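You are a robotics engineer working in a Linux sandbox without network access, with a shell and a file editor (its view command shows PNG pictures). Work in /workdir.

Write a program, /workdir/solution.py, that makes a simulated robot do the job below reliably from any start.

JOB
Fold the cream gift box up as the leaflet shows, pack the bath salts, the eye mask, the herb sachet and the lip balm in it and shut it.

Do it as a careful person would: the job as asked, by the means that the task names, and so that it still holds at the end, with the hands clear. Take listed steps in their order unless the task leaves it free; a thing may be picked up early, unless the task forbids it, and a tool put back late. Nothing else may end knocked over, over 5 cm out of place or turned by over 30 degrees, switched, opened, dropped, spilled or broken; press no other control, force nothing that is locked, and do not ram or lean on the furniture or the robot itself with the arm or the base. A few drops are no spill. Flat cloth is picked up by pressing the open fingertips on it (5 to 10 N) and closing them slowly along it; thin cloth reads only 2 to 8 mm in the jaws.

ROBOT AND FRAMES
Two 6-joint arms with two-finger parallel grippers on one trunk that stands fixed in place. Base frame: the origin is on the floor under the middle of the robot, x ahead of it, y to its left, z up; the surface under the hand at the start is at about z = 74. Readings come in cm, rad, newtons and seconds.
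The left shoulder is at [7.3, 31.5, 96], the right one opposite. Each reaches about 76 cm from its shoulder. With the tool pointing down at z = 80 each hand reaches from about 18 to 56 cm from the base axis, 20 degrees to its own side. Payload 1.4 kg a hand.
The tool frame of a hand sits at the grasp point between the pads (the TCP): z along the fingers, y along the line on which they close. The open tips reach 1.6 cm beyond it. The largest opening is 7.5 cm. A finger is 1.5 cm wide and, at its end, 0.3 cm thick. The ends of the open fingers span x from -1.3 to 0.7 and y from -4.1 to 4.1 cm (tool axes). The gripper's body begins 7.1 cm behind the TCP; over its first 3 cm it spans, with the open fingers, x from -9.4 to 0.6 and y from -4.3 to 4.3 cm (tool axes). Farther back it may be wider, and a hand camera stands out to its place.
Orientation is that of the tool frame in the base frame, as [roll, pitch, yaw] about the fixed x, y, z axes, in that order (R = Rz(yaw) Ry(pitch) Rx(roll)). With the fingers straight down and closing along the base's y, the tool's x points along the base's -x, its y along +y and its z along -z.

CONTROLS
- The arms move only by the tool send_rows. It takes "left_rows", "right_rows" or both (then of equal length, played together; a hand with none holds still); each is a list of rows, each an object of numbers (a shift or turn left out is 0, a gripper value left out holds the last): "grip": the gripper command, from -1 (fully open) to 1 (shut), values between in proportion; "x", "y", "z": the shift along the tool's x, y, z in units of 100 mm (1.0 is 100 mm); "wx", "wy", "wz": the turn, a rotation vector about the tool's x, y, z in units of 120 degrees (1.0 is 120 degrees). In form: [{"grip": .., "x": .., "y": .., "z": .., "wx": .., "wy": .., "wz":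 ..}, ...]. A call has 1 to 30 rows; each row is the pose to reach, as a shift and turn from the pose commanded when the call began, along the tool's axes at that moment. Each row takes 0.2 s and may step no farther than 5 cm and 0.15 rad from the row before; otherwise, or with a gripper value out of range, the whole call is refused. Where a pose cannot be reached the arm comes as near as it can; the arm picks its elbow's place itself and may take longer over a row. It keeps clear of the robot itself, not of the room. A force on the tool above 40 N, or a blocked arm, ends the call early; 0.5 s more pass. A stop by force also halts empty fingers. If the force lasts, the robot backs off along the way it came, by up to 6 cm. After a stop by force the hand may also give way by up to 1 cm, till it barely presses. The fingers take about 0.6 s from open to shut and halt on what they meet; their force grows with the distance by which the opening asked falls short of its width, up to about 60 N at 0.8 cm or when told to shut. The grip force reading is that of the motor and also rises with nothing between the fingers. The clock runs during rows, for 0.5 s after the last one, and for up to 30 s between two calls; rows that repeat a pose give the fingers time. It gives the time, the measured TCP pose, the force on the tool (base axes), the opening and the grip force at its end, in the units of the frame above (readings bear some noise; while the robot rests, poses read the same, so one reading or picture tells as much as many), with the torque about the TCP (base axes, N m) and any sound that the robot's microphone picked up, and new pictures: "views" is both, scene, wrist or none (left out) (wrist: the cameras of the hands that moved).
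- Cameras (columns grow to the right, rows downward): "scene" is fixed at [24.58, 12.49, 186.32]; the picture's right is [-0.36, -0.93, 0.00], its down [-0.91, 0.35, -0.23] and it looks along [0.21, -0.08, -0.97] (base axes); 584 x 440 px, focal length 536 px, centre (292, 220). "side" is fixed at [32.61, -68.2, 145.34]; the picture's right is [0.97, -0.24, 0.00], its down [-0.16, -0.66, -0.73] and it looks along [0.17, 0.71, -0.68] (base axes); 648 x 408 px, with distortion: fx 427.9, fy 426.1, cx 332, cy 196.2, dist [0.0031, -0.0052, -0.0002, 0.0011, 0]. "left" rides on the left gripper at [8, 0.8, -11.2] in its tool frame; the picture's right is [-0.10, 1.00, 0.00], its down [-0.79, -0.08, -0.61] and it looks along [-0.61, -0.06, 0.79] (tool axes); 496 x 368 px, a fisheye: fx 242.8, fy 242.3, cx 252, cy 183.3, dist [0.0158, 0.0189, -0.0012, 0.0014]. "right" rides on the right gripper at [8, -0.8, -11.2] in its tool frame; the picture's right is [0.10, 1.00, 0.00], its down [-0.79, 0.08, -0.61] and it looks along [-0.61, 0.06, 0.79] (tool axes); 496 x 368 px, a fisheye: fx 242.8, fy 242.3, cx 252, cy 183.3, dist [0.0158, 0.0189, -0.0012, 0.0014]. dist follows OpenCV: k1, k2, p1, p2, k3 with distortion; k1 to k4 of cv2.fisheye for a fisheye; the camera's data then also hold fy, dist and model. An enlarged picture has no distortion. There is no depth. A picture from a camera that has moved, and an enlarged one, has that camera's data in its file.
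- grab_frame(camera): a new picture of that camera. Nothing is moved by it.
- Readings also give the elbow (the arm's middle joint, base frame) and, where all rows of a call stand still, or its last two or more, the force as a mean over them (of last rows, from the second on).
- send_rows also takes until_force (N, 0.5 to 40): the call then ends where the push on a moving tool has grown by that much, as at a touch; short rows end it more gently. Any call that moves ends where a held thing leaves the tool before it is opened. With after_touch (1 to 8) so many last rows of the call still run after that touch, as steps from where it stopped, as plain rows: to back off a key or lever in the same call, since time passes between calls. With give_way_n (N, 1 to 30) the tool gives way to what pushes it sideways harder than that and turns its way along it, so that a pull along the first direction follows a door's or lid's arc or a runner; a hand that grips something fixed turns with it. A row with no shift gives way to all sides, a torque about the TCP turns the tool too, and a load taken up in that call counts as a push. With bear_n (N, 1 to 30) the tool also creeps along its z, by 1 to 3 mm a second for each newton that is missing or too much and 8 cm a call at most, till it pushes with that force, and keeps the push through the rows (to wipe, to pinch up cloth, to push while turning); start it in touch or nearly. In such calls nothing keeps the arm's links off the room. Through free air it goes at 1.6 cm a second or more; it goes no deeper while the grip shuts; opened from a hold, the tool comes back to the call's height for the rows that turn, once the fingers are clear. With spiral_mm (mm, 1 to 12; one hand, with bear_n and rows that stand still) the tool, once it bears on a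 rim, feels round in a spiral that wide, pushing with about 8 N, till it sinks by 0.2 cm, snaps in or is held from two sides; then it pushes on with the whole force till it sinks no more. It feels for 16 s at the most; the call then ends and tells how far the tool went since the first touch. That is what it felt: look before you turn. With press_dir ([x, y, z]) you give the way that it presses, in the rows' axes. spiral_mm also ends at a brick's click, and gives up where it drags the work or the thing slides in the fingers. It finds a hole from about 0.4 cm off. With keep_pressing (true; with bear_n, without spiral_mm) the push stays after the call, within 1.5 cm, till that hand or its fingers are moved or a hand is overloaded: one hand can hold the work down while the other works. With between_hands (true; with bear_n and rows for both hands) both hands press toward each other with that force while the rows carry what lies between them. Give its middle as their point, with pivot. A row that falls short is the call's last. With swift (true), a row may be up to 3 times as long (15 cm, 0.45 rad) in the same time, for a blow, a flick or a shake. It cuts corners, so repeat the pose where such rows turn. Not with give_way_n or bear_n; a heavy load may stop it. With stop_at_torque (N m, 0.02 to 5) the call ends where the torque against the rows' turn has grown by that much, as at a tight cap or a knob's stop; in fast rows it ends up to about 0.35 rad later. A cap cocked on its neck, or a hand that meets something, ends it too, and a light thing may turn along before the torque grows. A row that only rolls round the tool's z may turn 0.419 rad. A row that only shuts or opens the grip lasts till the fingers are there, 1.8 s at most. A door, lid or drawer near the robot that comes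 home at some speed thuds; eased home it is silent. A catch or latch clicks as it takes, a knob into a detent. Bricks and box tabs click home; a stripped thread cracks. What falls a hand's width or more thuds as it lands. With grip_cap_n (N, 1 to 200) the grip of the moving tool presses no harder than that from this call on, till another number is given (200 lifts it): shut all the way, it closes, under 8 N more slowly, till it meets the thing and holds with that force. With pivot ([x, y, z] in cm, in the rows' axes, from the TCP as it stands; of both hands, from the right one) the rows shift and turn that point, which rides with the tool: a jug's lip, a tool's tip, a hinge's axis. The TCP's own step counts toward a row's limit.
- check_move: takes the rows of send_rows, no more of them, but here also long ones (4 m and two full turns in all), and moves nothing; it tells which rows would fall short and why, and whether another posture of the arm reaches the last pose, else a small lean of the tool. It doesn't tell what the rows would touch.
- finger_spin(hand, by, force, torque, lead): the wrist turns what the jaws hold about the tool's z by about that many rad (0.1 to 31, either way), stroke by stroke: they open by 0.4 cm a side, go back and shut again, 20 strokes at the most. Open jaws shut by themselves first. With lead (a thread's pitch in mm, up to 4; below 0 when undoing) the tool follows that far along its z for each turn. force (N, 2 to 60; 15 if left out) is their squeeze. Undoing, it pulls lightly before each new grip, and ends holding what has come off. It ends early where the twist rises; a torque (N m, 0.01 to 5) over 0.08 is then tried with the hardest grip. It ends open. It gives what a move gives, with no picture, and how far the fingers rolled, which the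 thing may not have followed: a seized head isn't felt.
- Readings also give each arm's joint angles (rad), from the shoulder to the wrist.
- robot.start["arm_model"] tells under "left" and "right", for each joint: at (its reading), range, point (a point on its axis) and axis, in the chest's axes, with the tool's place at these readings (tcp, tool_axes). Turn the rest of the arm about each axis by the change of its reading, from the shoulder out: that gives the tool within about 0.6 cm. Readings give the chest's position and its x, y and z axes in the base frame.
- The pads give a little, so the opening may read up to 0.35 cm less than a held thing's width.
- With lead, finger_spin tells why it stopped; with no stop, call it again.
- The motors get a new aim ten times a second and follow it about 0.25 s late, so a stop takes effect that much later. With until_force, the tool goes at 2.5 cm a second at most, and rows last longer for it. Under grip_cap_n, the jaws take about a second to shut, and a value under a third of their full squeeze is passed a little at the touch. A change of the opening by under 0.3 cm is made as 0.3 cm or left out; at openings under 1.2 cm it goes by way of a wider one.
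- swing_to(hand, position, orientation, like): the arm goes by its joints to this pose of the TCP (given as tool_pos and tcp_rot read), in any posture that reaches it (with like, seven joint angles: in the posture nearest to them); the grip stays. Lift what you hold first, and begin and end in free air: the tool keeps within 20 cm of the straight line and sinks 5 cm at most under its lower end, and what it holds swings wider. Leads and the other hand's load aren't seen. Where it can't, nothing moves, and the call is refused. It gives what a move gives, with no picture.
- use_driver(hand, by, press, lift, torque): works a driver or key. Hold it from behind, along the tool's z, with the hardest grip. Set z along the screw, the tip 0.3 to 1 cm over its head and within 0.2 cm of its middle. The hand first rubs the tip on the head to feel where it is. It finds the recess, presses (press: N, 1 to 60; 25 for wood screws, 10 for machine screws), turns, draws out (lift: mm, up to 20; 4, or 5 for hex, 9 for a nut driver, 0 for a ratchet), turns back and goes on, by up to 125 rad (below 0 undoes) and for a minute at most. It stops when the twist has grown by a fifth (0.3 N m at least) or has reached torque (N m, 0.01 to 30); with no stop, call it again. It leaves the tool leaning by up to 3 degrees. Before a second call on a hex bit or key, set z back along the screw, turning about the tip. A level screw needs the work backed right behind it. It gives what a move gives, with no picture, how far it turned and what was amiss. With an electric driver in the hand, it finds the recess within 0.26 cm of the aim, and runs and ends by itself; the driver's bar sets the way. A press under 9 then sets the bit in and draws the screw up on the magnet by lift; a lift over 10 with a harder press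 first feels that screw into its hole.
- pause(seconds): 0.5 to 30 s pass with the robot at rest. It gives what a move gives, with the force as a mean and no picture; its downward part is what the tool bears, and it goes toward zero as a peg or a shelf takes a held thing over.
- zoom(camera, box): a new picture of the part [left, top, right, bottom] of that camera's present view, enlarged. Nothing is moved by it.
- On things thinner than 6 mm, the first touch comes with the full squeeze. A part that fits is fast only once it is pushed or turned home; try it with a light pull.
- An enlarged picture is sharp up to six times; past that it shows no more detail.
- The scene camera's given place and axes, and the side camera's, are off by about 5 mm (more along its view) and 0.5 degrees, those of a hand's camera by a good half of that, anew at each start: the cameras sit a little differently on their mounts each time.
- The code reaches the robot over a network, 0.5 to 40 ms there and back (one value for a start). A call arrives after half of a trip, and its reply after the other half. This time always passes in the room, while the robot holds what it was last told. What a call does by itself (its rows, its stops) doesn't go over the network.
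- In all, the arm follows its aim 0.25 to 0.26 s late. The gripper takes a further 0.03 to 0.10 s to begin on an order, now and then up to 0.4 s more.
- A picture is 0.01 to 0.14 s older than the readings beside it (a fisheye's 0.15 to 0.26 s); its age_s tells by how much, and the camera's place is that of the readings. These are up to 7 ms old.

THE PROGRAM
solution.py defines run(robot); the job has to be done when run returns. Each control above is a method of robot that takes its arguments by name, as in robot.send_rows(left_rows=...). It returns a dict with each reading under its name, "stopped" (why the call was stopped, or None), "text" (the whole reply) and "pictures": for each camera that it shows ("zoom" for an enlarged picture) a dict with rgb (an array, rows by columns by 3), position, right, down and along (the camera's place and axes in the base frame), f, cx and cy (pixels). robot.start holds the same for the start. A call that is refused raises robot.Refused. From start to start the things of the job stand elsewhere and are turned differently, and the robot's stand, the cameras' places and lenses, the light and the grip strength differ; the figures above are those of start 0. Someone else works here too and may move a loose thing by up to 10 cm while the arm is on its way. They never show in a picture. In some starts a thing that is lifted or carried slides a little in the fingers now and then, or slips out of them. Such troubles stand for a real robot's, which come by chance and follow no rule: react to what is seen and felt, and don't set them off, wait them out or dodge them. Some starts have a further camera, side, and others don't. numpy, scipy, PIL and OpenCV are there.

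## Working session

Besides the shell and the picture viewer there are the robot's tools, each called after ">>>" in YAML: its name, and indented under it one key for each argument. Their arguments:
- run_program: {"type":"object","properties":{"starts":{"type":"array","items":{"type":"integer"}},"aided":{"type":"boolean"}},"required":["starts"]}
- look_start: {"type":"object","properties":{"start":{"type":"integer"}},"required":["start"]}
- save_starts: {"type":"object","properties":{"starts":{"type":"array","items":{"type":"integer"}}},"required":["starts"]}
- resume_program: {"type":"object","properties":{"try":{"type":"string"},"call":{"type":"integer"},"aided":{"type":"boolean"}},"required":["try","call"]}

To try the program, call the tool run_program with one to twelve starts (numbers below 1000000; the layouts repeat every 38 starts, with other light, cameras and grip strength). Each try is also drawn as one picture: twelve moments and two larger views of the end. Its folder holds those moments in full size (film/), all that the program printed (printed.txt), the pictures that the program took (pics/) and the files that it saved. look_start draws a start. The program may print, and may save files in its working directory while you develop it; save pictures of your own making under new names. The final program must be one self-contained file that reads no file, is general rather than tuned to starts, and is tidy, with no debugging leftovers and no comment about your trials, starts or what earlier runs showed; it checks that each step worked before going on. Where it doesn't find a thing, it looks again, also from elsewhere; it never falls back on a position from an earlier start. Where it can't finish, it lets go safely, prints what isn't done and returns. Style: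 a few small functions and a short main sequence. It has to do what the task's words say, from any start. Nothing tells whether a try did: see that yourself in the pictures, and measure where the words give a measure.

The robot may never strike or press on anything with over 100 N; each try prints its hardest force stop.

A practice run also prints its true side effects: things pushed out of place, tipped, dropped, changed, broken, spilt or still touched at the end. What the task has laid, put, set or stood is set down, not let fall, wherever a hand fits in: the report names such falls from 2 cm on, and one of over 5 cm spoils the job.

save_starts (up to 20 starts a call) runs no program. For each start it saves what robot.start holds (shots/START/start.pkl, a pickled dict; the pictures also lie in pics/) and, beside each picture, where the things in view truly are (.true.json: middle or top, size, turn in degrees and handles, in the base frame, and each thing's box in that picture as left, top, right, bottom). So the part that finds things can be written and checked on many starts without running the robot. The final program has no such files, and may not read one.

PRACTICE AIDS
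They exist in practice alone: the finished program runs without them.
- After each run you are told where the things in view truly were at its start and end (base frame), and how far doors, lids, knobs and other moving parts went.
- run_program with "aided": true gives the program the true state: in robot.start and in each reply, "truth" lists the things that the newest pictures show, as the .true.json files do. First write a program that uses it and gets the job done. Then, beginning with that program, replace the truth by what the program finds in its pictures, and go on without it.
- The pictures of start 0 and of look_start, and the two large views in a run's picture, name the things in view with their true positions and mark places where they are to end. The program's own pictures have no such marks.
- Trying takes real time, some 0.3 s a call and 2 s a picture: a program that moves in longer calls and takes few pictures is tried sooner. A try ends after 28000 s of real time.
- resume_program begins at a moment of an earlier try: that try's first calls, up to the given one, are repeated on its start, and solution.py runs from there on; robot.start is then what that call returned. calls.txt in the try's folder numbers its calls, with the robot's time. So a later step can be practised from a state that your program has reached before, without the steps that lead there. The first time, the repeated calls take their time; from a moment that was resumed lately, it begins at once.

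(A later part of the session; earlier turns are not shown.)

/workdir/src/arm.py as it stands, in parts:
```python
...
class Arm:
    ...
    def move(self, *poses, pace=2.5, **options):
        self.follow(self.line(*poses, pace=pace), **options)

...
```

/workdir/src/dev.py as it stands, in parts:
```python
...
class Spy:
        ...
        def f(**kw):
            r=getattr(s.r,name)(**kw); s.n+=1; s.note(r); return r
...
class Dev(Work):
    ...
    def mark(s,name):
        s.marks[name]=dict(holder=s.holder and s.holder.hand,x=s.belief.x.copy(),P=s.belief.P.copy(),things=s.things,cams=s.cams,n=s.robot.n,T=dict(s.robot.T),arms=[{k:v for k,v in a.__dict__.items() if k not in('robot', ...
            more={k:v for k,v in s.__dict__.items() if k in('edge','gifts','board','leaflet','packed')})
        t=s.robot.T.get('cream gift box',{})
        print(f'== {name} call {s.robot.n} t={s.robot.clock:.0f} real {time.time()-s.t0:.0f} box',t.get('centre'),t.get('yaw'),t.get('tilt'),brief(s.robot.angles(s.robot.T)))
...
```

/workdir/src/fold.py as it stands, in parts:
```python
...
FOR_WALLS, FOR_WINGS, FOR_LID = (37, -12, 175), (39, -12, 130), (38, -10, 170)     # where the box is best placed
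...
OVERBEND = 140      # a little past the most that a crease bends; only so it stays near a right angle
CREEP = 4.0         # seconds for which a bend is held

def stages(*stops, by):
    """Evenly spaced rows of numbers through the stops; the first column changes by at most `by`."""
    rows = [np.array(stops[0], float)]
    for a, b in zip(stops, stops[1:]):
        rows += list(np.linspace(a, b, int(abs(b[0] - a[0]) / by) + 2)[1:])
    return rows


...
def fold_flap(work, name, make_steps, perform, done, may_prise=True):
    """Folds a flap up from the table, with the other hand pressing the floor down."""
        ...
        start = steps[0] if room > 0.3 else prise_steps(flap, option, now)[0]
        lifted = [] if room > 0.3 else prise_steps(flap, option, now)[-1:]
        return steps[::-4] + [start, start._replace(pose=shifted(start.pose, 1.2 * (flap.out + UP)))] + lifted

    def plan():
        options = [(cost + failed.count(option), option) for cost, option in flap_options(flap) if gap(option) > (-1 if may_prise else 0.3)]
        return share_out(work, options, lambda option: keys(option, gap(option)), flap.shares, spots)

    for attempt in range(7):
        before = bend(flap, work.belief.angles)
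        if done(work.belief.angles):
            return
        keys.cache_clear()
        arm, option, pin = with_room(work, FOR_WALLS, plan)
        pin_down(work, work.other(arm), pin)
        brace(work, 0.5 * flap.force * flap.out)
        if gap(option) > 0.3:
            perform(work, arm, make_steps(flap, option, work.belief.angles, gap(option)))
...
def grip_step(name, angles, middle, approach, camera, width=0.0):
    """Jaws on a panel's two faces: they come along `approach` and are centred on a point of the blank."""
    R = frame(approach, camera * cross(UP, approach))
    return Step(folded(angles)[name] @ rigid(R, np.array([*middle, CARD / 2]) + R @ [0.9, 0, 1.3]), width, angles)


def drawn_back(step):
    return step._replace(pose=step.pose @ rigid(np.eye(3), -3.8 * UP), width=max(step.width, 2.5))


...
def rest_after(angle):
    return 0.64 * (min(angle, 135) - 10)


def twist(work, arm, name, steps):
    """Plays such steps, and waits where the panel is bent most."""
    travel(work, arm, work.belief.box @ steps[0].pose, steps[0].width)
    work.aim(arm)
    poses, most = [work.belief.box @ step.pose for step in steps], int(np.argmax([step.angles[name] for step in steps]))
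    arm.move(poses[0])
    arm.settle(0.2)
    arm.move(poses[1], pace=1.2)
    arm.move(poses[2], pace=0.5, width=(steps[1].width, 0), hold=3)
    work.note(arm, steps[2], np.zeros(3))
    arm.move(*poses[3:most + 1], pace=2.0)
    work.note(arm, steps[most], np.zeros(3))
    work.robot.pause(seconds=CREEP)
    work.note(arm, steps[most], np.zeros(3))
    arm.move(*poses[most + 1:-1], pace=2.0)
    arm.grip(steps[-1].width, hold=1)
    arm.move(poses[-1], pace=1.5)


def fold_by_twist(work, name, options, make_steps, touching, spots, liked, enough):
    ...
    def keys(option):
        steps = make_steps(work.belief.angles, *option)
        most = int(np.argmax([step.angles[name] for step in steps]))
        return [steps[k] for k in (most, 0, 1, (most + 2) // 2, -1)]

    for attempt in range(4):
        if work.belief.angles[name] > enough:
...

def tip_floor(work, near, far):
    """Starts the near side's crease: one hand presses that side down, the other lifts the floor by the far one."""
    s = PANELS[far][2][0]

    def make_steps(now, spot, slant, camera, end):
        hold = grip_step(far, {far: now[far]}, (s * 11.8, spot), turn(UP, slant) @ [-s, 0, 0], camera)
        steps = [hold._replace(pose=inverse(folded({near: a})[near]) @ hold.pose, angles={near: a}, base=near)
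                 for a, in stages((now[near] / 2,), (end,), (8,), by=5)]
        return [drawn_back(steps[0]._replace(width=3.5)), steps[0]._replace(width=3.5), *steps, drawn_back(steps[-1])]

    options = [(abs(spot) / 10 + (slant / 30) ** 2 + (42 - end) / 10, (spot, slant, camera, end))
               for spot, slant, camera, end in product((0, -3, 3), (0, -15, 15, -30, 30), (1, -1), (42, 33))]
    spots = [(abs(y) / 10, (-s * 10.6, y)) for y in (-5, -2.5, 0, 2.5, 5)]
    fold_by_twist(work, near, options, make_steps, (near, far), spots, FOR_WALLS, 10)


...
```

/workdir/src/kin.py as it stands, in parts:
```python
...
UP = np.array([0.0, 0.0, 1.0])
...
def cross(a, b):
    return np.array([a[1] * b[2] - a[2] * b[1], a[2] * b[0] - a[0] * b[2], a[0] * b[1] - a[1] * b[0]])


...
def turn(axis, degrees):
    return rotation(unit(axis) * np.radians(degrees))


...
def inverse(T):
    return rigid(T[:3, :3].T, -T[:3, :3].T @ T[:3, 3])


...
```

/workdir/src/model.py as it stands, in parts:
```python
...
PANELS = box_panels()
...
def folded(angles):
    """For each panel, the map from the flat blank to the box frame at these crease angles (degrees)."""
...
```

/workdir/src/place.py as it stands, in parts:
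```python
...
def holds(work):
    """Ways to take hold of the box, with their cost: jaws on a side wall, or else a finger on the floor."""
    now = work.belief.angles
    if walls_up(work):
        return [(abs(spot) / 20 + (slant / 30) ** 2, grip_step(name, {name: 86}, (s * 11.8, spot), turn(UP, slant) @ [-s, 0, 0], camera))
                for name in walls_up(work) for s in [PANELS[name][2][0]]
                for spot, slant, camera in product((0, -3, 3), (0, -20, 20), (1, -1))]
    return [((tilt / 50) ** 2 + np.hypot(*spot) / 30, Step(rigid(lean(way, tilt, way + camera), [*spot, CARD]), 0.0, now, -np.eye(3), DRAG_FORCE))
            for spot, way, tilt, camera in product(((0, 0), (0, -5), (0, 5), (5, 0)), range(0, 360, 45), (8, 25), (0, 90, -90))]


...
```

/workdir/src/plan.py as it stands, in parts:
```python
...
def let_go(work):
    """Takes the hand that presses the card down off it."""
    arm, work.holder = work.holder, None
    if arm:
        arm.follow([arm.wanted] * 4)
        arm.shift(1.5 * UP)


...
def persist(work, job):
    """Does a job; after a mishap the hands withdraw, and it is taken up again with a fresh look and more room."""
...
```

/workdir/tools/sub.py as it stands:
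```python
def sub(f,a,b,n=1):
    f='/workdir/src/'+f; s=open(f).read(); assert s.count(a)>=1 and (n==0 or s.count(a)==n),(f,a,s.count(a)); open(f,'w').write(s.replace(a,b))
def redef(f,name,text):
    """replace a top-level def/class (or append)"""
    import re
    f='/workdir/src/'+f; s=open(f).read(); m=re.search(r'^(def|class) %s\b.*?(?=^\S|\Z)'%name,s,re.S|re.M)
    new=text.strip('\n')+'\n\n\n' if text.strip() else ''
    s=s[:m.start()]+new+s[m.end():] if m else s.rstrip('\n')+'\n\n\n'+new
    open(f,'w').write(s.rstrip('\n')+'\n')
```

```bash
cd /workdir && cat src/dev.py src/m1.py tools/mk.py tools/sub.py tools/t6.py tools/fake.py tools/lib.py tools/why.py; cat runs/050_start37/notes.txt | head -70
```

```text
import pickle, base64, time
np.set_printoptions(precision=2,suppress=True,linewidth=170)
SHORT={'right side':'side+','left side':'side-','right front ear':'front ear+','left front ear':'front ear-','right back ear':'back ear+','left back ear':'back ear-','front wall':'front','wall top':'top','inner wall':'inner','back wall':'back','lid':'lid','right lid wing':'wing+','left lid wing':'wing-','lid flap':'flap'}
import builtins
def print(*a,**k):
    if STATE!='dry': builtins.print(*a,file=open('notes.txt','a'))
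    if STATE=='dry' or not str(a[0]).startswith('  '): builtins.print(*a,**k)
class Spy:
    def __init__(s,robot): s.r=robot; s.start=robot.start; s.T={}; s.n=0; s.log=[]; s.Refused=robot.Refused; s.clock=0; s.note(robot.start)
    def note(s,r):
        s.now={t['name']:t for t in r.get('truth',[])}; s.T.update(s.now); s.clock=r.get('clock',s.clock); s.last=r
        for k,v in r.items():
            if any(w in k for w in('sound','heard','micro','click','thud')): print('  !!',s.n,k,v)
        s.log.append({'n':s.n,**{k:v for k,v in r.items() if k not in('pictures','text')}})
    def __getattr__(s,name):
        def f(**kw):
            r=getattr(s.r,name)(**kw); s.n+=1; s.note(r); return r
        return f
    def angles(s,T=None): return {SHORT[n[15:]]:t['now'] for n,t in (T or s.now).items() if 'now' in t and n[15:] in SHORT}
def brief(d): return ' '.join(f"{k.replace(' ear','E').replace('front','f').replace('back','b').replace('side','s')}={v:.0f}" for k,v in d.items() if abs(v)>.5)
def true_edge(start):
    t=next(t for t in start['truth'] if t['name']=='cream gift box'); return EDGES[min(EDGES,key=lambda k:np.hypot(k[0]-t['centre'][0],k[1]-t['centre'][1]))]
class Dev(Work):
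    verbose=True; dry=False
    def __init__(s,robot):
        Work.__init__(s,Spy(robot)); s.views=[]; s.marks={}; s.t0=time.time()
        s.cams={k:{a:b for a,b in v.items() if a!='rgb'}|{'shape':v['rgb'].shape} for k,v in robot.start.get('pictures',{}).items()}
        if STATE and STATE!='dry':
            d=pickle.loads(base64.b64decode(STATE)); s.belief.x,s.belief.P,s.things,s.cams,s.robot.n,s.robot.T=d['x'],d['P'],d['things'],d['cams'],d['n'],d['T']
            for a,v in zip(s.arms,d['arms']): a.__dict__.update(v)
            s.__dict__.update(d.get('more',{})); s.holder=next((a for a in s.arms if a.hand==d['holder']),None)
    def mark(s,name):
        s.marks[name]=dict(holder=s.holder and s.holder.hand,x=s.belief.x.copy(),P=s.belief.P.copy(),things=s.things,cams=s.cams,n=s.robot.n,T=dict(s.robot.T),arms=[{k:v for k,v in a.__dict__.items() if k not in('robot','belief')} for a in s.arms],
            more={k:v for k,v in s.__dict__.items() if k in('edge','gifts','board','leaflet','packed')})
        t=s.robot.T.get('cream gift box',{})
        print(f'== {name} call {s.robot.n} t={s.robot.clock:.0f} real {time.time()-s.t0:.0f} box',t.get('centre'),t.get('yaw'),t.get('tilt'),brief(s.robot.angles(s.robot.T)))
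    def save(s): pickle.dump(dict(log=s.robot.log,marks=s.marks,views=s.views,joints=JOINTS),open('log.pkl','wb'))
    def zoom(s,cam='scene',c=(0,3,2),half=15):
        pic=s.cams[cam]; P=carry(s.belief.box,c)
        u=pixels(pic,carry(inverse(camera_pose(pic)),P)); k=half*pic['f']/np.linalg.norm(P-pic['position']); H,W=pic['shape'][:2]
        return s.robot.zoom(camera=cam,box=[int(v) for v in (max(0,u[0]-k*W/H),max(0,u[1]-k),min(W,u[0]+k*W/H),min(H,u[1]+k))])['pictures']['zoom']
    def sync(s):
        t=s.robot.T['cream gift box']; y=np.radians(t['yaw']); y+=2*np.pi*round((s.belief['box'][3]-y)/2/np.pi)
        s.belief.assume('box',[*t['centre'][:2],74,y],[.05,.05,.02,.007])
        for k,v in s.robot.angles(s.robot.T).items(): s.belief.assume(k,v,.3)
    def keep(s,pic,arm=None):
        s.views.append(dict(pic=pic,hand=arm and arm.hand,x=s.belief.x.copy(),P=s.belief.P.copy(),n=s.robot.n,T=dict(s.robot.T),arms=[{k:v for k,v in a.__dict__.items() if k not in('robot','belief')} for a in s.arms]))
    def look(s,arm=None):
        if arm: s.keep(s.robot.grab_frame(camera=arm.hand)['pictures'][arm.hand],arm)
        s.keep(s.zoom(c=(0,5,2),half=21)); s.sync()
    def aim(s,arm):
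        if s.dry: return 1
        p=arm.pose; v=s.view(arm); s.keep(v.pic,arm); s.sync(); share=fit_box(v); print(f'  aim {share:.2f}',s.belief.box[:3,:3].T@(arm.pose-p)[:3,3]); return share
    def local(s,a): return carry(inverse(s.belief.box),a.pose[:3,3])
    def note(s,arm,step,force):
        if s.verbose:
            A=s.robot.angles(); print('  ',s.robot.n,' '.join(f"{v:.0f}>{A.get(k,np.nan):.0f}" for k,v in step.angles.items()),s.local(arm),'lack',s.belief.box[:3,:3].T@arm.lack,'F',force.round(1))
    def calibrate(s,a):
        sg=SIDE[a.hand]
        for k,(v,R) in enumerate((((0,0,14),lean(sg*140,15,sg*160)),((-4,-sg*2,7),lean(sg*120,35,sg*120)),((5,-sg*2,7),lean(sg*70,20,sg*70)))):
            T=rigid(R,carry(s.belief.box,v))
            if joint_margin(a.hand,T)<.08: print('skip',k); continue
            travel(s,a,T,7.5 if k==0 else 0); a.follow([a.wanted],hold=2)
            view=s.view(a); s.keep(view.pic,a); fit_fingertips(view); fit_box(view)
        print(a.hand,(s.belief[a.hand]*1000).round(0),s.belief[a.hand+' camera'][:3]); park(s,a)
    def true_board(s):
        g=np.array([s.robot.T[n]['centre'] for n in('bath salts','eye mask','lip balm','herb sachet')]); a=unit((g[3]-g[0])*[1,1,0]); c=g.mean(0)*[1,1,0]
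        s.things=np.array([[*(c+y*a+x*cross(UP,a)+75.2*UP),2.0] for x in(-4.5,-1.5,1.5,4.5) for y in np.arange(-13,13.1,2.6)])
    def begin(s):
        s.sync(); s.true_board(); s.edge=true_edge(s.robot.start)
        for a in s.arms: park(s,a)
        for a in s.arms: s.calibrate(a)
        s.zoom(); s.sync()
_share=share_out
def share_out(*a):
    t=time.time(); c,*p=_share(*a)
    if c<UNFIT: print(f'  plan {c:.1f} at',a[0].belief['box'][[0,1,3]]*[1,1,57.3],p[0].hand,p[1],'pin',*(['stay'] if p[2] is None else [p[2][:2,3],(-p[2][:3,2]).round(2),p[2][:3,0].round(1)]),f'{time.time()-t:.1f}s')
    return c,*p
_slide=slide
def slide(work,place):
    r=_slide(work,place); print('  slid',r,place*[1,1,1,57.3],work.belief['box']*[1,1,1,57.3]); return r
def steps_run(robot,todo):
    w=Dev(robot); names=[n for n,_ in todo]
    try:
        for name,f in todo[names.index(FROM)+1 if FROM else 0:]:
            persist(w,f); w.mark(name)
            if name==UNTIL: break
    except Trouble as e: print('TROUBLE',e); w.mark('trouble')
    finally: w.save()
def explain(work,hand,q,width,others=()):
    B=arm_balls(hand,q,width); g=gaps_to_panels(B,work.panels({})); k=np.unravel_index(g.argmin(),g.shape)
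    return f"margin {np.minimum(q-JOINT_LOW,JOINT_HIGH-q)} panel {list(PANELS)[k[0]]} ball {k[1]} {g.min():.1f} table {(B[:,2]-B[:,3]-TABLE).min():.1f} things {gap_between(B,work.things):.1f} trunk {gaps_to_ledge(B[:-LINKS],1,TRUNK_FRONT,TRUNK_TOP).min():.1f} other {[round(gap_between(B[:-4],o),1) for o in others]}"
_travel=travel
def travel(work,arm,pose,*a):
    try: _travel(work,arm,pose,*a)
    except Trouble as e:
        if 'clear way' in str(e):
            for T in(arm.goal,pose): print('   ',T[:3,3],explain(work,arm.hand,joints_for(arm.hand,T),arm.width,[bulk(work.other(arm))]))
        raise

_play=play; JOINTS=[]
def play(scripts,**o):
    before={a:joints_for(a.hand,a.read_pose) for a in scripts}; _play(scripts,**o)
    for a in scripts: JOINTS.append((a.robot.n,a.hand,before[a],joints_for(a.hand,a.read_pose),joints_for(a.hand,a.aim),a.wanted,a.lead,a.push,a.force))
EDGES={(47.1, -4.6): 29.6, (46.4, -1.6): 24.6, (36.0, -15.1): 23.8, (48.0, -33.9): 28.6, (52.8, -7.5): 32.8, (42.6, -17.1): 23.8, (40.0, -19.8): 23.4, (51.0, -16.0): 29.2, (29.3, -6.5): 13.6, (49.5, -14.8): 26.4, (42.8, -19.5): 14.4, (33.0, -10.9): 18.2, (45.4, -19.2): 29.4, (43.2, -8.8): 29.6, (35.9, -18.1): 19.8, (41.4, -5.6): 14.2, (45.7, -14.6): 34.0, (38.4, -18.6): 24.2, (46.5, -20.7): 34.0, (48.1, -12.8): 27.8, (42.8, -7.9): 26.8, (43.5, -28.6): 27.2, (43.4, -2.5): 27.8, (53.4, -23.9): 33.8, (53.6, -25.0): 38.4, (38.9, -16.5): 19.0, (51.0, -20.1): 33.6, (35.2, -18.2): 19.6, (47.2, -3.9): 28.8, (35.6, -18.7): 22.2, (47.5, -8.5): 24.8, (52.5, -17.9): 29.0, (41.0, -9.7): 24.4, (45.6, -23.3): 29.0, (43.6, -20.2): 23.6, (42.0, -22.7): 23.8, (46.5, -4.2): 33.4, (34.3, -6.1): 19.6}
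TODO=([('begin',Dev.begin)]+[('side-',lambda w:fold_flap(w,'side-',side_steps,raise_side,lambda a:a['side-']>72)),('side+',fold_sides)]
      +[(n.replace(' ',''),lambda w,n=n:fold_ear(w,n)) for n in('back ear+','back ear-','front ear-','front ear+')]
      +[('front',lambda w:fold_flap(w,'front',roll_steps,roll_over,lambda a:a['front']+a['top']+a['inner']>255)),
        ('back',lambda w:fold_flap(w,'back',lid_steps,raise_back,lambda a:a['back']>40))]
      +[(n,lambda w,n=n:fold_wing(w,n)) for n in('wing+','wing-')]+[('flap',fold_tuck)])
GOAL=(42,-14,165)
def run(robot): steps_run(robot,TODO)
"""mk.py main.py [until] [run from]"""
import sys,glob,pickle,base64,py_compile,os
mods=os.environ.get('MODS','kin model cam est arm body plan fold place').split()
a=sys.argv[1:]+[None]*4
src=''.join(open(f'/workdir/src/{m}.py').read() for m in mods)+open('/workdir/src/dev.py').read()+'\n'+open('/workdir/src/'+a[0]).read()
state=None
if a[2]:
    r=a[2].split(':'); d=sorted(glob.glob('/workdir/runs/%03d_'%int(r[0])+('start'+r[1] if r[1:] else '*')))[0]; m=pickle.load(open(d+'/log.pkl','rb'))['marks'][a[3]]
    state=base64.b64encode(pickle.dumps(m)); print(os.path.basename(d),'call',m['n'])
open('/workdir/solution.py','w').write(src+f'\nUNTIL={a[1]!r}\nFROM={a[3]!r}\nSTATE={state!r}\n'); py_compile.compile('/workdir/solution.py',doraise=True)
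def sub(f,a,b,n=1):
    f='/workdir/src/'+f; s=open(f).read(); assert s.count(a)>=1 and (n==0 or s.count(a)==n),(f,a,s.count(a)); open(f,'w').write(s.replace(a,b))
def redef(f,name,text):
    """replace a top-level def/class (or append)"""
    import re
    f='/workdir/src/'+f; s=open(f).read(); m=re.search(r'^(def|class) %s\b.*?(?=^\S|\Z)'%name,s,re.S|re.M)
    new=text.strip('\n')+'\n\n\n' if text.strip() else ''
    s=s[:m.start()]+new+s[m.end():] if m else s.rstrip('\n')+'\n\n\n'+new
    open(f,'w').write(s.rstrip('\n')+'\n')
"""t6.py START... : dry run of the whole job with an ideal robot and ideal outcomes"""
exec(open('/workdir/tools/dry.py').read())
exec(open('/workdir/src/m1.py').read())
from multiprocessing import Pool
import io,contextlib
def wrap(f,result):
    def g(work,arm,*a):
        f(work,arm,*a)
        for k,v in result(a[-1]).items(): work.belief.assume(k,v,1)
    return g
crept=lambda steps:{k:max(0,rest_after(v)) for k,v in steps[-1].angles.items()}
prise,raise_side,raise_back=(wrap(f,crept) for f in(prise,raise_side,raise_back))
twist=wrap(twist,lambda s:s[-1].angles if s[0].base=='floor' else {s[0].base:17}); roll_over=wrap(roll_over,lambda s:{**s[-1].angles,'front ear+':90,'front ear-':90,'side+':88,'side-':88})
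def one(s):
  with contextlib.redirect_stdout(io.StringIO()) as o:
    w=Dev(Fake(int(s))); w.verbose=False; w.dry=True; w.look=lambda arm=None:None; w.sync(); w.true_board(); w.edge=true_edge(w.robot.start); t=time.time()
    print('START',s,w.belief['box'][[0,1,3]]*[1,1,57.3],'edge',w.edge)
    for a in w.arms: park(w,a)
    for n,f in TODO[1:]:
        try: print(n); f(w)
        except Trouble as e: print('TROUBLE',n,e); break
    print('END',w.robot.n,round(w.robot.clock),round(time.time()-t))
  L=o.getvalue().split('\n')
  return '\n'.join(L) if os.environ.get('V') else ' '.join(l if l[:3] in('STA','TRO','END') else L[k-1:][0][:0]+'\n     '+next(x for x in L[k::-1] if x[:1]!=' ')+l for k,l in enumerate(L) if l[:3] in('STA','TRO','END') or 'slid' in l)
if __name__=='__main__':
    for r in Pool(2).imap(one,sys.argv[1:]): print(r,flush=True)
"""dry run of solution.py with an ideal robot: fake.py START"""
import sys,json,pickle,numpy as np,copy
from scipy.spatial.transform import Rotation as Ro
class Fake:
    Refused=RuntimeError
    def __init__(s,start):
        s.start=pickle.load(open(f'/workdir/shots/{start}/start.pkl','rb')); s.truth=json.load(open(f'/workdir/shots/{start}/pics/000_scene.true.json'))['things']
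        s.start['truth']=s.truth; s.st={k:v for k,v in s.start.items() if k not in('pictures','text')}
    def send_rows(s,**kw):
        n=0
        for h in('left','right'):
            if h+'_rows' in kw:
                n=len(kw[h+'_rows']); assert n<=30
                r=kw[h+'_rows'][-1]; R=Ro.from_euler('xyz',s.st[h+'_tcp_rot'])
                s.st[h+'_tool_pos']=np.array(s.st[h+'_tool_pos'])+R.apply([r['x']*10,r['y']*10,r['z']*10])
                s.st[h+'_tcp_rot']=(R*Ro.from_rotvec(np.radians(120)*np.array([r['wx'],r['wy'],r['wz']]))).as_euler('xyz')
                if 'grip' in r: s.st[h+'_width']=(1-r['grip'])*3.75
        s.st['clock']+=.2*n+.5
        return dict(s.st,stopped=None)
    def pause(s,seconds): s.st['clock']+=seconds; return dict(s.st,stopped=None)
    def grab_frame(s,camera): return dict(s.start)
    def zoom(s,camera,box): return dict(s.st,pictures={'zoom':s.start['pictures'][camera]})
import sys,json,glob,pickle,os
sys.path.insert(0,'/workdir/tools')
from mont import mont
for _f in os.environ.get('MODS','kin model cam est arm').split():
    exec(open(f'/workdir/src/{_f}.py').read())
np.set_printoptions(precision=2,suppress=True,linewidth=170)
def load(f):
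    p={k:(np.array(v) if isinstance(v,list) else v) for k,v in json.load(open(f[:-4]+'.json')).items()}
    p['rgb']=np.ascontiguousarray(cv2.imread(f)[...,::-1]); return p
def truthT(T):
    if isinstance(T,list): T={t['name']:t for t in T}
    t=T['cream gift box']; return rigid(turn(UP,t['yaw']),[*t['centre'][:2],74.0])

class FakeRobot:
    def __init__(s,start): s.start=start
"""why.py RUN [last n]: the last calls of a run with my model's gaps"""
exec(open('/workdir/tools/dry.py').read())
d=pickle.load(open(sorted(glob.glob('/workdir/runs/%03d_*'%int(sys.argv[1].split(':')[0])+''.join(sys.argv[1].split(':')[1:])))[0]+'/log.pkl','rb'))
L=[l for l in d['log'] if 'left_tool_pos' in l][-int((sys.argv+[3])[2]):]
for l in L:
    print(l['n'],l.get('stopped'),[v for k,v in l.items() if 'reach' in k]); B={}
    for h in SIDE:
        R=Rotation.from_euler('xyz',l[h+'_tcp_rot']).as_matrix(); T=rigid(R,l[h+'_tool_pos']+TIP*R[:,2]); q=joints_for(h,T)
        J=[j for j in d['joints'] if j[1]==h and j[0]<=l['n']]; aim=J[-1][4] if J else q; B[h]=np.vstack([arm_balls(h,q,0),arm_balls(h,aim,0)]); g=gaps_to_ledge(B[h],1,TRUNK_FRONT,TRUNK_TOP)
        print('  ',h,T[:3,3],'z',R[:,2],'x',R[:,0],'q',q,'F',l[h+'_force'],f'trunk {g.min():.1f} ball {g.argmin()}')
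    print('   arms',round(gap_between(*B.values()),1))
  plan 5.0 at [ 36.5  -12.6  203.01] left (0, 1, 0) pin [-0.  5.] [-0.06  0.51  0.86] [ 0.6  0.7 -0.4] 3.9s
  plan 1.5 at [ 37.   -12.   175.01] left (0, -1, -12) pin [0.  2.5] [0.23 0.3  0.93] [ 0.8 -0.6 -0. ] 5.6s
  aim 0.67 [-0.05 -0.33  0.02]
  slid True [ 37.   -12.    74.   175.01] [ 36.4  -11.7   74.   174.01]
  plan 1.6 at [ 36.4  -11.7  174.01] left (0, -1, -12) pin [-0.   2.5] [0.22 0.3  0.93] [ 0.8 -0.6 -0. ] 6.5s
  aim 0.91 [-0.16  0.36  0.26]
   253 0>0 0>-0 0>0 [  0.52 -19.21   0.11] lack [-0.51  0.03 -0.25] F [-0.4  1.   0. ]
   254 3>0 1>-0 1>0 [  0.13 -15.73   1.2 ] lack [-0.13 -2.53 -0.4 ] F [-0.  -5.   0.1]
  plan 0.5 at [ 36.4  -11.7  174.01] left (0, -1, -24) pin stay 0.1s
  aim 0.73 [ 0.05 -0.    0.01]
   261 0>0 0>-0 0>0 [  0.66 -19.68   0.32] lack [-0.65  0.5  -0.52] F [-0.5  1.5  0.3]
   262 3>0 1>-0 1>0 [ -0.11 -15.19   1.31] lack [ 0.11 -3.08 -0.56] F [ 0.  -5.   0.1]
  plan 1.2 at [ 36.4  -11.7  174.01] left (0, -1, -12) pin stay 0.2s
  aim 0.89 [-0.02  0.23  0.21]
   269 0>0 0>-0 0>0 [  0.34 -19.3    0.35] lack [-0.34  0.12 -0.55] F [-0.2  1.   0.3]
   270 3>0 1>-0 1>0 [ -0.1  -15.39   1.28] lack [ 0.1  -2.88 -0.53] F [-0.  -5.   0.1]
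  plan 1.3 at [ 36.4  -11.7  174.01] left (0, -1, -33) pin stay 0.2s
  aim 0.55 [ 0.02 -0.22 -0.18]
   277 0>0 0>-0 0>0 [  0.37 -19.58   0.44] lack [-0.37  0.4  -0.64] F [-0.2  1.3  0.4]
   278 3>0 1>0 1>0 [  0.45 -18.2    0.72] lack [-0.45 -0.06  0.03] F [-0.  -5.   0.1]
   279 6>1 2>0 2>0 [  0.31 -15.77   1.64] lack [-0.31 -2.42 -0.14] F [-0.1 -5.   0.4]
  plan 1.5 at [ 36.4  -11.7  174.01] left (0, -1, -24) pin stay 0.2s
  aim 0.61 [0.03 0.18 0.04]
   286 1>1 0>0 0>0 [  0.61 -19.39   0.38] lack [-0.6   0.21 -0.34] F [-0.5  1.2  0.1]
   287 4>1 1>0 1>0 [  0.39 -18.02   0.8 ] lack [-0.39 -0.23  0.16] F [-0.  -5.   0.1]
   288 7>4 2>2 2>2 [  0.38 -17.98   1.66] lack [-0.38 -0.19  0.01] F [-0.3 -4.8  0.8]
   289 10>6 3>4 3>4 [  0.39 -17.84   2.3 ] lack [-0.39 -0.19  0.07] F [-0.2 -4.8  0.7]
   290 13>8 4>6 4>5 [  0.39 -17.63   2.96] lack [-0.39 -0.22  0.1 ] F [-0.2 -4.9  0.8]
   291 16>10 5>7 5>6 [  0.4  -17.44   3.63] lack [-0.4  -0.18  0.11] F [-0.1 -4.9  0.8]
   292 19>0 6>-0 6>0 [  0.26 -14.85   4.13] lack [-0.26 -2.48  0.26] F [-0.1 -4.9  0.9]
  plan 2.1 at [ 36.4  -11.7  174.01] left (0, -1, -12) pin stay 0.2s
  aim 0.84 [ 0.06 -0.03  0.06]
   299 0>0 -0>-0 0>0 [  0.57 -19.45   0.28] lack [-0.57  0.27 -0.49] F [-0.4  1.2  0.3]
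   300 3>0 1>-0 1>0 [  0.33 -15.82   1.1 ] lack [-0.33 -2.44 -0.36] F [ 0.  -5.   0.1]
  plan 2.3 at [ 36.4  -11.7  174.01] left (0, -1, -33) pin stay 0.2s
  aim 0.55 [-0.09 -0.17 -0.01]
   307 0>0 -0>-0 0>0 [  0.07 -19.56   0.52] lack [-0.07  0.38 -0.72] F [0.1 1.3 0.5]
   308 3>0 1>-0 1>0 [  0.16 -18.19   0.67] lack [-0.16 -0.07  0.08] F [-0.  -5.   0.1]
   309 6>3 2>2 2>2 [  0.18 -18.13   1.51] lack [-0.18 -0.06 -0.02] F [-0.2 -4.9  0.6]
   310 10>5 3>4 3>3 [  0.2  -18.01   2.18] lack [-0.2  -0.06  0.05] F [-0.2 -4.9  0.6]
   311 13>7 4>5 4>5 [  0.2  -17.84   2.9 ] lack [-0.2  -0.04  0.06] F [-0.2 -4.9  0.8]
   312 16>9 5>7 5>6 [  0.21 -17.67   3.49] lack [-0.21  0.03  0.18] F [-0.2 -4.8  1. ]
   313 19>12 6>9 6>8 [  0.21 -17.35   4.28] lack [-0.21  0.    0.08] F [-0.5 -4.7  1.5]
   314 22>0 7>-0 7>-0 [  0.52 -14.9    4.74] lack [-0.52 -2.11  0.29] F [-0.4 -4.6  1.5]
Taking it up again: the front doesn't stay up
  plan 1.8 at [ 36.4  -11.6  174.01] left (0, -1, -12) pin [-0.   2.5] [0.22 0.3  0.93] [ 0.8 -0.6 -0. ] 6.2s
  aim 0.78 [0.05 0.03 0.09]
   332 0>0 -0>-0 -0>-0 [  0.54 -19.4    0.37] lack [-0.54  0.22 -0.56] F [-0.4  1.2  0.4]
   333 4>1 1>1 1>1 [  0.44 -18.23   0.82] lack [-0.44 -0.03 -0.06] F [-0.  -5.   0.1]
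   334 7>3 2>2 2>2 [  0.45 -18.17   1.56] lack [-0.45 -0.02 -0.05] F [-0.  -5.   0.3]
   335 10>6 3>4 3>4 [  0.47 -18.08   2.23] lack [-0.47  0.02  0.03] F [ 0.  -5.   0.4]
   336 13>7 4>6 4>5 [  0.47 -17.95   2.8 ] lack [-0.47  0.08  0.19] F [-0.  -5.   0.6]
   337 16>10 5>8 5>7 [  0.48 -17.7    3.65] lack [-0.48  0.07  0.05] F [-0.2 -4.8  1.2]
   338 20>12 6>9 5>8 [  0.48 -17.45   4.36] lack [-0.48  0.11  0.03] F [-0.2 -4.8  1.3]
   339 23>14 7>11 6>10 [  0.5  -17.17   4.99] lack [-0.5   0.18  0.07] F [-0.2 -4.7  1.5]
  plan 0.8 at [ 36.4  -11.6  174.01] left (0, -1, -24) pin stay 0.1s
  aim 0.59 [-0.02  0.14  0.14]
   347 0>0 -0>-0 -0>-0 [  0.47 -19.26   0.61] lack [-0.47  0.08 -0.79] F [-0.4  1.   0.6]
   348 4>1 1>0 1>0 [  0.56 -18.06   0.91] lack [-0.56 -0.2  -0.13] F [-0.  -5.   0.1]
   349 7>2 2>1 2>1 [  0.56 -18.01   1.34] lack [-0.56 -0.18  0.19] F [ 0.  -5.   0.3]
   350 10>5 3>3 3>3 [  0.58 -17.95   2.12] lack [-0.58 -0.1   0.15] F [-0.3 -4.8  0.9]
   351 13>7 4>5 4>4 [  0.59 -17.8    2.9 ] lack [-0.59 -0.07  0.11] F [-0.4 -4.7  1.3]
   352 17>9 5>6 4>6 [  0.58 -17.62   3.52] lack [-0.58 -0.01  0.2 ] F [-0.4 -4.6  1.4]
   353 20>11 6>8 5>7 [  0.6  -17.35   4.28] lack [-0.6   0.02  0.13] F [-0.5 -4.5  1.7]
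   354 23>14 7>10 6>9 [  0.61 -17.07   4.94] lack [-0.61  0.08  0.14] F [-0.5 -4.5  1.8]
  plan 1.6 at [ 36.4  -11.6  174.01] left (0, -1, -12) pin stay 3.0s
  aim 0.87 [ 0.03  0.01 -0.09]
   362 0>0 -0>-0 -0>-0 [  0.5  -19.41   0.39] lack [-0.5   0.23 -0.56] F [-0.4  1.2  0.4]
   363 4>1 1>0 1>0 [  0.4  -18.04   0.8 ] lack [-0.4  -0.22 -0.02] F [ 0.  -5.   0.1]
   364 7>3 2>2 2>2 [  0.4  -18.01   1.48] lack [-0.4  -0.18  0.05] F [ 0.  -5.   0.3]
```

```bash
cd /workdir && cat > /tmp/e.py <<'EOF'
import sys; sys.path.insert(0,'/workdir/tools')
from sub import *
redef('fold.py','tip_floor','''
def tip_floor(work, name, walls):
    """Starts a wall's crease: one hand presses that wall down, the other lifts the floor by a side that is up."""
    at, out = (np.array([*v, 0.0]) for v in PANELS[name][1:3])

    def make_steps(now, wall, spot, slant, camera, end):
        hold = wall_hold(wall, now[wall], spot, slant, camera)
        steps = [hold._replace(pose=inverse(folded({name: a})[name]) @ hold.pose, angles={name: a}, base=name)
                 for a, in stages((now[name] / 2,), (end,), (8,), by=5)]
        return [drawn_back(steps[0]._replace(width=3.5)), steps[0]._replace(width=3.5), *steps, drawn_back(steps[-1])]

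    options = [(abs(spot + 3 * out[1]) / 10 + (slant / 30) ** 2 + (42 - end) / 10, (wall, spot, slant, camera, end))
               for wall, spot, slant, camera, end in product(walls, (0, -3, 3), (0, -15, 15, -30, 30), (1, -1), (42, 33))]
    spots = [(abs(along) / 10, (at + 2 * out + along * cross(UP, out))[:2]) for along in (-5, -2.5, 0, 2.5, 5)]
    fold_by_twist(work, name, options, make_steps, (name, *walls), spots, FOR_WALLS, 10)
''')
sub('fold.py','def drawn_back(step):','''def wall_hold(name, angle, spot, slant, camera):
    s = PANELS[name][2][0]
    return grip_step(name, {name: angle}, (s * 11.8, spot), turn(UP, slant) @ [-s, 0, 0], camera)


def drawn_back(step):''')
sub('fold.py','tip_floor(work, near, far)\n','tip_floor(work, near, [far])\n')
sub('place.py','''grip_step(name, {name: 86}, (s * 11.8, spot), turn(UP, slant) @ [-s, 0, 0], camera))
                for name in walls_up(work) for s in [PANELS[name][2][0]]
                for spot, slant, camera in product((0, -3, 3), (0, -20, 20), (1, -1))]''','''wall_hold(name, 86, spot, slant, camera))
                for name, spot, slant, camera in product(walls_up(work), (0, -3, 3), (0, -20, 20), (1, -1))]''')
sub('m1.py',"+[('front',lambda w:fold_flap(w,'front',roll_steps,roll_over,lambda a:a['front']+a['top']+a['inner']>255)),",
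"+[('tipfront',lambda w:tip_floor(w,'front',SIDES)),('front',lambda w:fold_flap(w,'front',roll_steps,roll_over,lambda a:a['front']+a['top']+a['inner']>255,False)),('tipback',lambda w:tip_floor(w,'back',SIDES)),")
sub('m1.py',"lambda a:a['back']>40)","lambda a:a['back']>40,False)")
sub('m1.py',"TODO=(","SIDES=('side+','side-')\nTODO=(")
sub('fold.py',"    for attempt in range(7):\n        before","    for attempt in range(ATTEMPTS):\n        before")
sub('fold.py',"CREEP = 4.0 ","ATTEMPTS = 7\nCREEP = 4.0 ")
sub('dev.py',"persist(w,f); w.mark(name)","(f(w) if os.environ.get('X') or ONCE else persist(w,f)); w.mark(name)")
sub('dev.py',"import pickle, base64, time","import pickle, base64, time, os\nONCE=False")
EOF
python3 /tmp/e.py; cat tools/dry.py tools/dr.py; echo "ONCE=True; ATTEMPTS=2" >> src/m1.py; python3 tools/mk.py m1.py front 49 frontear+
```

```text
import os,sys,json,pickle,glob
sys.path.insert(0,'/workdir/tools')
from fake import Fake
from mont import mont
for _f in os.environ.get('MODS','kin model cam est arm body plan fold place').split()+['dev']:
    exec(compile(open(f'/workdir/src/{_f}.py').read(),f'/workdir/src/{_f}.py','exec'),globals())
STATE='dry'
Arm.q=property(lambda s: s.wanted if hasattr(s,'wanted') else joints_for(s.hand,s.read_pose))
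"""dry run of solution.py: dr.py START"""
import sys,runpy; sys.path.insert(0,'/workdir/tools')
from fake import Fake
Fake.check_move=lambda s,**k:{'text':'ok'}
import os; os.makedirs('/tmp/dry',exist_ok=True); os.chdir('/tmp/dry')
g={}; exec(compile(open('/workdir/solution.py').read(),'solution.py','exec'),g)
g['Arm'].q=property(lambda s: s.wanted if hasattr(s,'wanted') else g['joints_for'](s.hand,s.read_pose))
g['run'](Fake(int(sys.argv[1])))
049_start37 call 232
```

>>> resume_program:
  try: "049_start37"
  call: 232
  aided: true

```text
start 37: the program ran to its end; ended at 577 s after 90 calls; force stops 0; side effects: none; picture: runs/051_start37/film.png
truly, at the start (base frame, cm): cream gift box middle [34.3, -6.1, 74.1], turned 176.0 degrees; bath salts middle [38.8, 39.3, 76.2], turned -179.0 degrees; cream gift box inside top [34.3, -6.3, 74.3], turned 176.0 degrees; eye mask middle [38.2, 31.7, 76.1], turned 176.0 degrees; herb sachet middle [37.7, 16.5, 76.1], turned 175.0 degrees; lip balm middle [38.3, 24.1, 76.2], turned -178.0 degrees; gift board middle [38.4, 27.9, 74.6], turned 178.0 degrees; cream gift box right side middle [23.3, -5.3, 74.1], turned to 0.0 degrees (shut 90.0, open 0.0); cream gift box right front ear middle [24.0, 5.1, 74.1], turned to -0.0 degrees (shut 90.0, open 0.0); cream gift box front wall middle [35.1, 4.2, 74.1], turned to -0.0 degrees (shut 90.0, open 0.0); cream gift box right back ear middle [22.5, -15.6, 74.1], turned to 0.0 degrees (shut 90.0, open 0.0); cream gift box wall top middle [35.3, 7.0, 74.1], turned to -0.0 degrees (shut 90.0, open 0.0); cream gift box back wall middle [33.6, -16.5, 74.1], turned to -0.0 degrees (shut 90.0, open 0.0); cream gift box inner wall middle [35.5, 9.7,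 74.1], turned to 0.0 degrees (shut 90.0, open 0.0); cream gift box left side middle [45.4, -6.9, 74.1], turned to 0.0 degrees (shut 90.0, open 0.0); cream gift box left front ear middle [46.2, 3.6, 74.1], turned to -0.0 degrees (shut 90.0, open 0.0)
truly, at the end (base frame, cm): cream gift box middle [36.7, -13.4, 74.2], turned -157.0 degrees; bath salts middle [38.8, 39.3, 76.2], turned -179.0 degrees; cream gift box inside top [36.7, -13.5, 74.3], turned -157.0 degrees; eye mask middle [38.2, 31.7, 76.1], turned 176.0 degrees; herb sachet middle [37.7, 16.5, 76.1], turned 175.0 degrees; lip balm middle [38.3, 24.1, 76.2], turned -178.0 degrees; cream gift box front wall middle [32.7, -3.8, 74.5], turned to 9.0 degrees (shut 90.0, open 0.0); cream gift box wall top middle [31.6, -1.3, 75.0], turned to 1.2 degrees (shut 90.0, open 0.0); cream gift box inner wall middle [30.6, 1.2, 75.5], turned to 0.1 degrees (shut 90.0, open 0.0); cream gift box left front ear middle [39.3, -3.3, 77.1], turned to 76.3 degrees (shut 90.0, open 0.0); cream gift box right front ear middle [27.4, -7.7, 76.9], turned to 65.1 degrees (shut 90.0, open 0.0); cream gift box right side middle [28.4, -16.8, 76.6], turned to 82.1 degrees (shut 90.0, open 0.0); cream gift box right back ear middle [33.9, -23.1, 77.0], turned to 83.3 degrees (shut 90.0, open 0.0); cream gift box left side middle [45.1, -9.9, 76.6], turned to 79.4 degrees (shut 90.0, open 0.0); cream gift box back wall middle [40.7, -23.0, 74.2], turned to -0.1 degrees (shut 90.0, open 0.0); cream gift box left back ear middle [45.7, -18.3, 77.1], turned to 81.2 degrees (shut 90.0, open 0.0)
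truly, parts that move: cream gift box right side turns from 90 (shut) to 0 (open) degrees: 0 at the start, 0 to 83.7 on the way, 82.1 at the end; cream gift box right front ear turns from 90 (shut) to 0 (open) degrees: -0 at the start, -0 to 79.8 on the way, 65.1 at the end; cream gift box front wall turns from 90 (shut) to 0 (open) degrees: -0 at the start, -0 to 42.7 on the way, 9 at the end; cream gift box right back ear turns from 90 (shut) to 0 (open) degrees: 0 at the start, 0 to 83.4 on the way, 83.3 at the end; cream gift box wall top turns from 90 (shut) to 0 (open) degrees: -0 at the start, -0 to 1.4 on the way, 1.2 at the end; cream gift box back wall turns from 90 (shut) to 0 (open) degrees: -0 at the start, -1.7 to -0 on the way, -0.1 at the end; cream gift box inner wall turns from 90 (shut) to 0 (open) degrees: 0 at the start, 0 to 0.1 on the way, 0.1 at the end; cream gift box left side turns from 90 (shut) to 0 (open) degrees: 0 at the start, 0 to 79.6 on the way, 79.4 at the end
TROUBLE the front doesn't stay in
== trouble call 322 t=576 real 172 box [36.7, -13.4, 74.2] -157.0 0 s+=82 fE+=65 f=9 bE+=83 top=1 s-=79 fE-=76 wing+=1 bE-=81
```

```bash
cd /workdir && cat runs/051_start37/notes.txt
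```

```text
  plan 2.3 at [ 36.5  -12.6  203.01] right ('side+', 3, 30, -1, 42) pin [-0.   -9.91] [-0.31 -0.56  0.77] [-0.9 -0.1 -0.5] 2.3s
  aim 0.79 [-0.17  0.03  0.21]
   247 0>0 [8.84 2.1  1.86] lack [ 0.03  1.02 -0.14] F [0. 0. 0.]
   248 42>43 [ 8.65 -1.42  8.48] lack [0.21 0.67 0.22] F [0. 0. 0.]
   249 42>43 [ 8.65 -1.42  8.48] lack [0.21 0.67 0.22] F [0. 0. 0.]
  plan 2.2 at [ 36.6  -12.9  203.01] right ('side+', 3, 30, -1, 42) pin [ 0.   -9.91] [-0.31 -0.56  0.77] [-0.9 -0.1 -0.5] 3.7s
  aim 0.85 [ 0.03  0.   -0.03]
   269 5>0 [8.97 2.13 2.7 ] lack [-0.11  0.83 -0.03] F [0. 0. 0.]
   270 42>38 [ 8.82 -1.15  8.46] lack [0.04 0.4  0.23] F [0. 0. 0.]
   271 42>38 [ 8.82 -1.15  8.46] lack [0.04 0.4  0.23] F [0. 0. 0.]
  plan 2.2 at [ 36.6  -13.   203.01] right ('side+', 3, 30, -1, 42) pin [ 0.   -9.91] [-0.31 -0.56  0.77] [-0.9 -0.1 -0.5] 2.5s
  aim 0.88 [ 0.1  -0.03 -0.04]
   291 4>0 [9.13 2.11 2.65] lack [-0.26  0.86 -0.09] F [0. 0. 0.]
   292 42>39 [ 8.95 -1.19  8.54] lack [-0.09  0.44  0.16] F [0. 0. 0.]
   293 42>39 [ 8.95 -1.19  8.54] lack [-0.09  0.44  0.16] F [0. 0. 0.]
  plan 2.2 at [ 36.7  -13.2  203.01] right ('side+', 3, 30, -1, 42) pin [ 0.   -9.91] [-0.31 -0.56  0.77] [-0.9 -0.1 -0.5] 2.6s
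  aim 0.81 [-0.14  0.11  0.01]
   313 4>0 [8.97 2.26 2.56] lack [-0.1   0.72  0.01] F [0. 0. 0.]
   314 42>39 [ 8.82 -1.16  8.47] lack [0.05 0.41 0.22] F [0. 0. 0.]
   315 42>39 [ 8.82 -1.16  8.47] lack [0.05 0.41 0.22] F [0. 0. 0.]
TROUBLE the front doesn't stay in
== trouble call 322 t=576 real 172 box [36.7, -13.4, 74.2] -157.0 0 s+=82 fE+=65 f=9 bE+=83 top=1 s-=79 fE-=76 wing+=1 bE-=81
```

```bash
cd /workdir && cat > /tmp/e.py <<'EOF'
import sys; sys.path.insert(0,'/workdir/tools')
from sub import *
sub('fold.py','''    arm.move(*poses[most + 1:-1], pace=2.0)
    arm.grip''','''    if steps[0].base == "floor":
        arm.move(*poses[most + 1:-1], pace=2.0)
    else:
        arm.move(*poses[most + 1:-2], pace=2.0)
        let_go(work)
        arm.move(poses[-2], pace=1.0)
    arm.grip''')
sub('fold.py','''        steps = make_steps(work.belief.angles, *option)
        twist(work, arm, name, steps)
        if steps[0].base != "floor":
            let_go(work)
''','''        twist(work, arm, name, make_steps(work.belief.angles, *option))
''')
sub('fold.py','''stages((now[name] / 2,), (end,), (8,), by=5)]
        return [drawn_back(steps[0]._replace(width=3.5)), steps[0]._replace(width=3.5), *steps, drawn_back(steps[-1])]''',
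'''stages((0,), (end,), (rest_after(end),), by=5)]
        return [drawn_back(steps[0]._replace(width=3.5)), steps[0]._replace(width=3.5), *steps, steps[0], drawn_back(steps[0])]''')
EOF
python3 /tmp/e.py; python3 tools/mk.py m1.py front 49 frontear+
```

```text
049_start37 call 232
```

>>> resume_program:
  try: "049_start37"
  call: 232
  aided: true

```text
start 37: the program ran to its end; ended at 545 s after 79 calls; force stops 0; side effects: gift box is still touched; gift box inner is still touched; picture: runs/052_start37/film.png
truly, at the start (base frame, cm): cream gift box middle [34.3, -6.1, 74.1], turned 176.0 degrees; bath salts middle [38.8, 39.3, 76.2], turned -179.0 degrees; cream gift box inside top [34.3, -6.3, 74.3], turned 176.0 degrees; eye mask middle [38.2, 31.7, 76.1], turned 176.0 degrees; herb sachet middle [37.7, 16.5, 76.1], turned 175.0 degrees; lip balm middle [38.3, 24.1, 76.2], turned -178.0 degrees; gift board middle [38.4, 27.9, 74.6], turned 178.0 degrees; cream gift box right side middle [23.3, -5.3, 74.1], turned to 0.0 degrees (shut 90.0, open 0.0); cream gift box right front ear middle [24.0, 5.1, 74.1], turned to -0.0 degrees (shut 90.0, open 0.0); cream gift box front wall middle [35.1, 4.2, 74.1], turned to -0.0 degrees (shut 90.0, open 0.0); cream gift box right back ear middle [22.5, -15.6, 74.1], turned to 0.0 degrees (shut 90.0, open 0.0); cream gift box wall top middle [35.3, 7.0, 74.1], turned to -0.0 degrees (shut 90.0, open 0.0); cream gift box back wall middle [33.6, -16.5, 74.1], turned to -0.0 degrees (shut 90.0, open 0.0); cream gift box inner wall middle [35.5, 9.7, 74.1], turned to 0.0 degrees (shut 90.0, open 0.0); cream gift box left side middle [45.4, -6.9, 74.1], turned to 0.0 degrees (shut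 90.0, open 0.0); cream gift box left front ear middle [46.2, 3.6, 74.1], turned to -0.0 degrees (shut 90.0, open 0.0)
truly, at the end (base frame, cm): cream gift box middle [36.1, -13.5, 74.1], turned -159.0 degrees; bath salts middle [38.8, 39.3, 76.2], turned -179.0 degrees; cream gift box inside top [36.2, -13.6, 74.3], turned -159.0 degrees; eye mask middle [38.2, 31.7, 76.1], turned 176.0 degrees; herb sachet middle [37.7, 16.5, 76.1], turned 175.0 degrees; lip balm middle [38.3, 24.1, 76.2], turned -178.0 degrees; cream gift box wall top middle [33.3, -5.9, 79.2], turned to 74.4 degrees (shut 90.0, open 0.0); cream gift box inner wall middle [34.2, -8.3, 80.1], turned to 1.4 degrees (shut 90.0, open 0.0); cream gift box front wall middle [33.3, -5.8, 76.6], turned to 83.7 degrees (shut 90.0, open 0.0); cream gift box back wall middle [39.8, -23.2, 74.2], turned to 0.1 degrees (shut 90.0, open 0.0); cream gift box right back ear middle [32.8, -23.2, 77.1], turned to 83.2 degrees (shut 90.0, open 0.0); cream gift box left back ear middle [45.1, -18.7, 77.2], turned to 81.2 degrees (shut 90.0, open 0.0); cream gift box right front ear middle [27.7, -9.4, 77.2], turned to 106.8 degrees (shut 90.0, open 0.0); cream gift box right side middle [27.5, -16.7, 76.6], turned to 77.2 degrees (shut 90.0, open 0.0); cream gift box left side middle [44.8, -10.2, 76.6], turned to 76.8 degrees (shut 90.0, open 0.0); cream gift box lid middle [43.2, -32.4, 74.2], turned to -0.1 degrees (shut 90.0, open 0.0)
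truly, parts that move: cream gift box right side turns from 90 (shut) to 0 (open) degrees: 0 at the start, 0 to 83.3 on the way, 77.2 at the end; cream gift box right front ear turns from 90 (shut) to 0 (open) degrees: -0 at the start, -0 to 170.9 on the way, 106.8 at the end; cream gift box front wall turns from 90 (shut) to 0 (open) degrees: -0 at the start, -0 to 117.3 on the way, 83.7 at the end; cream gift box right back ear turns from 90 (shut) to 0 (open) degrees: 0 at the start, 0 to 83.4 on the way, 83.2 at the end; cream gift box wall top turns from 90 (shut) to 0 (open) degrees: -0 at the start, -0 to 116.4 on the way, 74.4 at the end; cream gift box back wall turns from 90 (shut) to 0 (open) degrees: -0 at the start, -1.8 to 0.1 on the way, 0.1 at the end; cream gift box inner wall turns from 90 (shut) to 0 (open) degrees: 0 at the start, -8.5 to 12.2 on the way, 1.4 at the end; cream gift box left side turns from 90 (shut) to 0 (open) degrees: 0 at the start, 0 to 79.6 on the way, 76.8 at the end
== tipfront call 257 t=468 real 45 box [36.3, -13.4, 74.2] -159.0 0 s+=82 fE+=65 f=19 bE+=83 top=1 s-=80 fE-=76 wing+=1 bE-=81
TROUBLE the front doesn't stay up
== trouble call 311 t=545 real 149 box [36.1, -13.5, 74.1] -159.0 0 s+=77 fE+=107 f=84 bE+=83 top=74 inner=1 s-=77 fE-=108 wing+=1 bE-=81
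```

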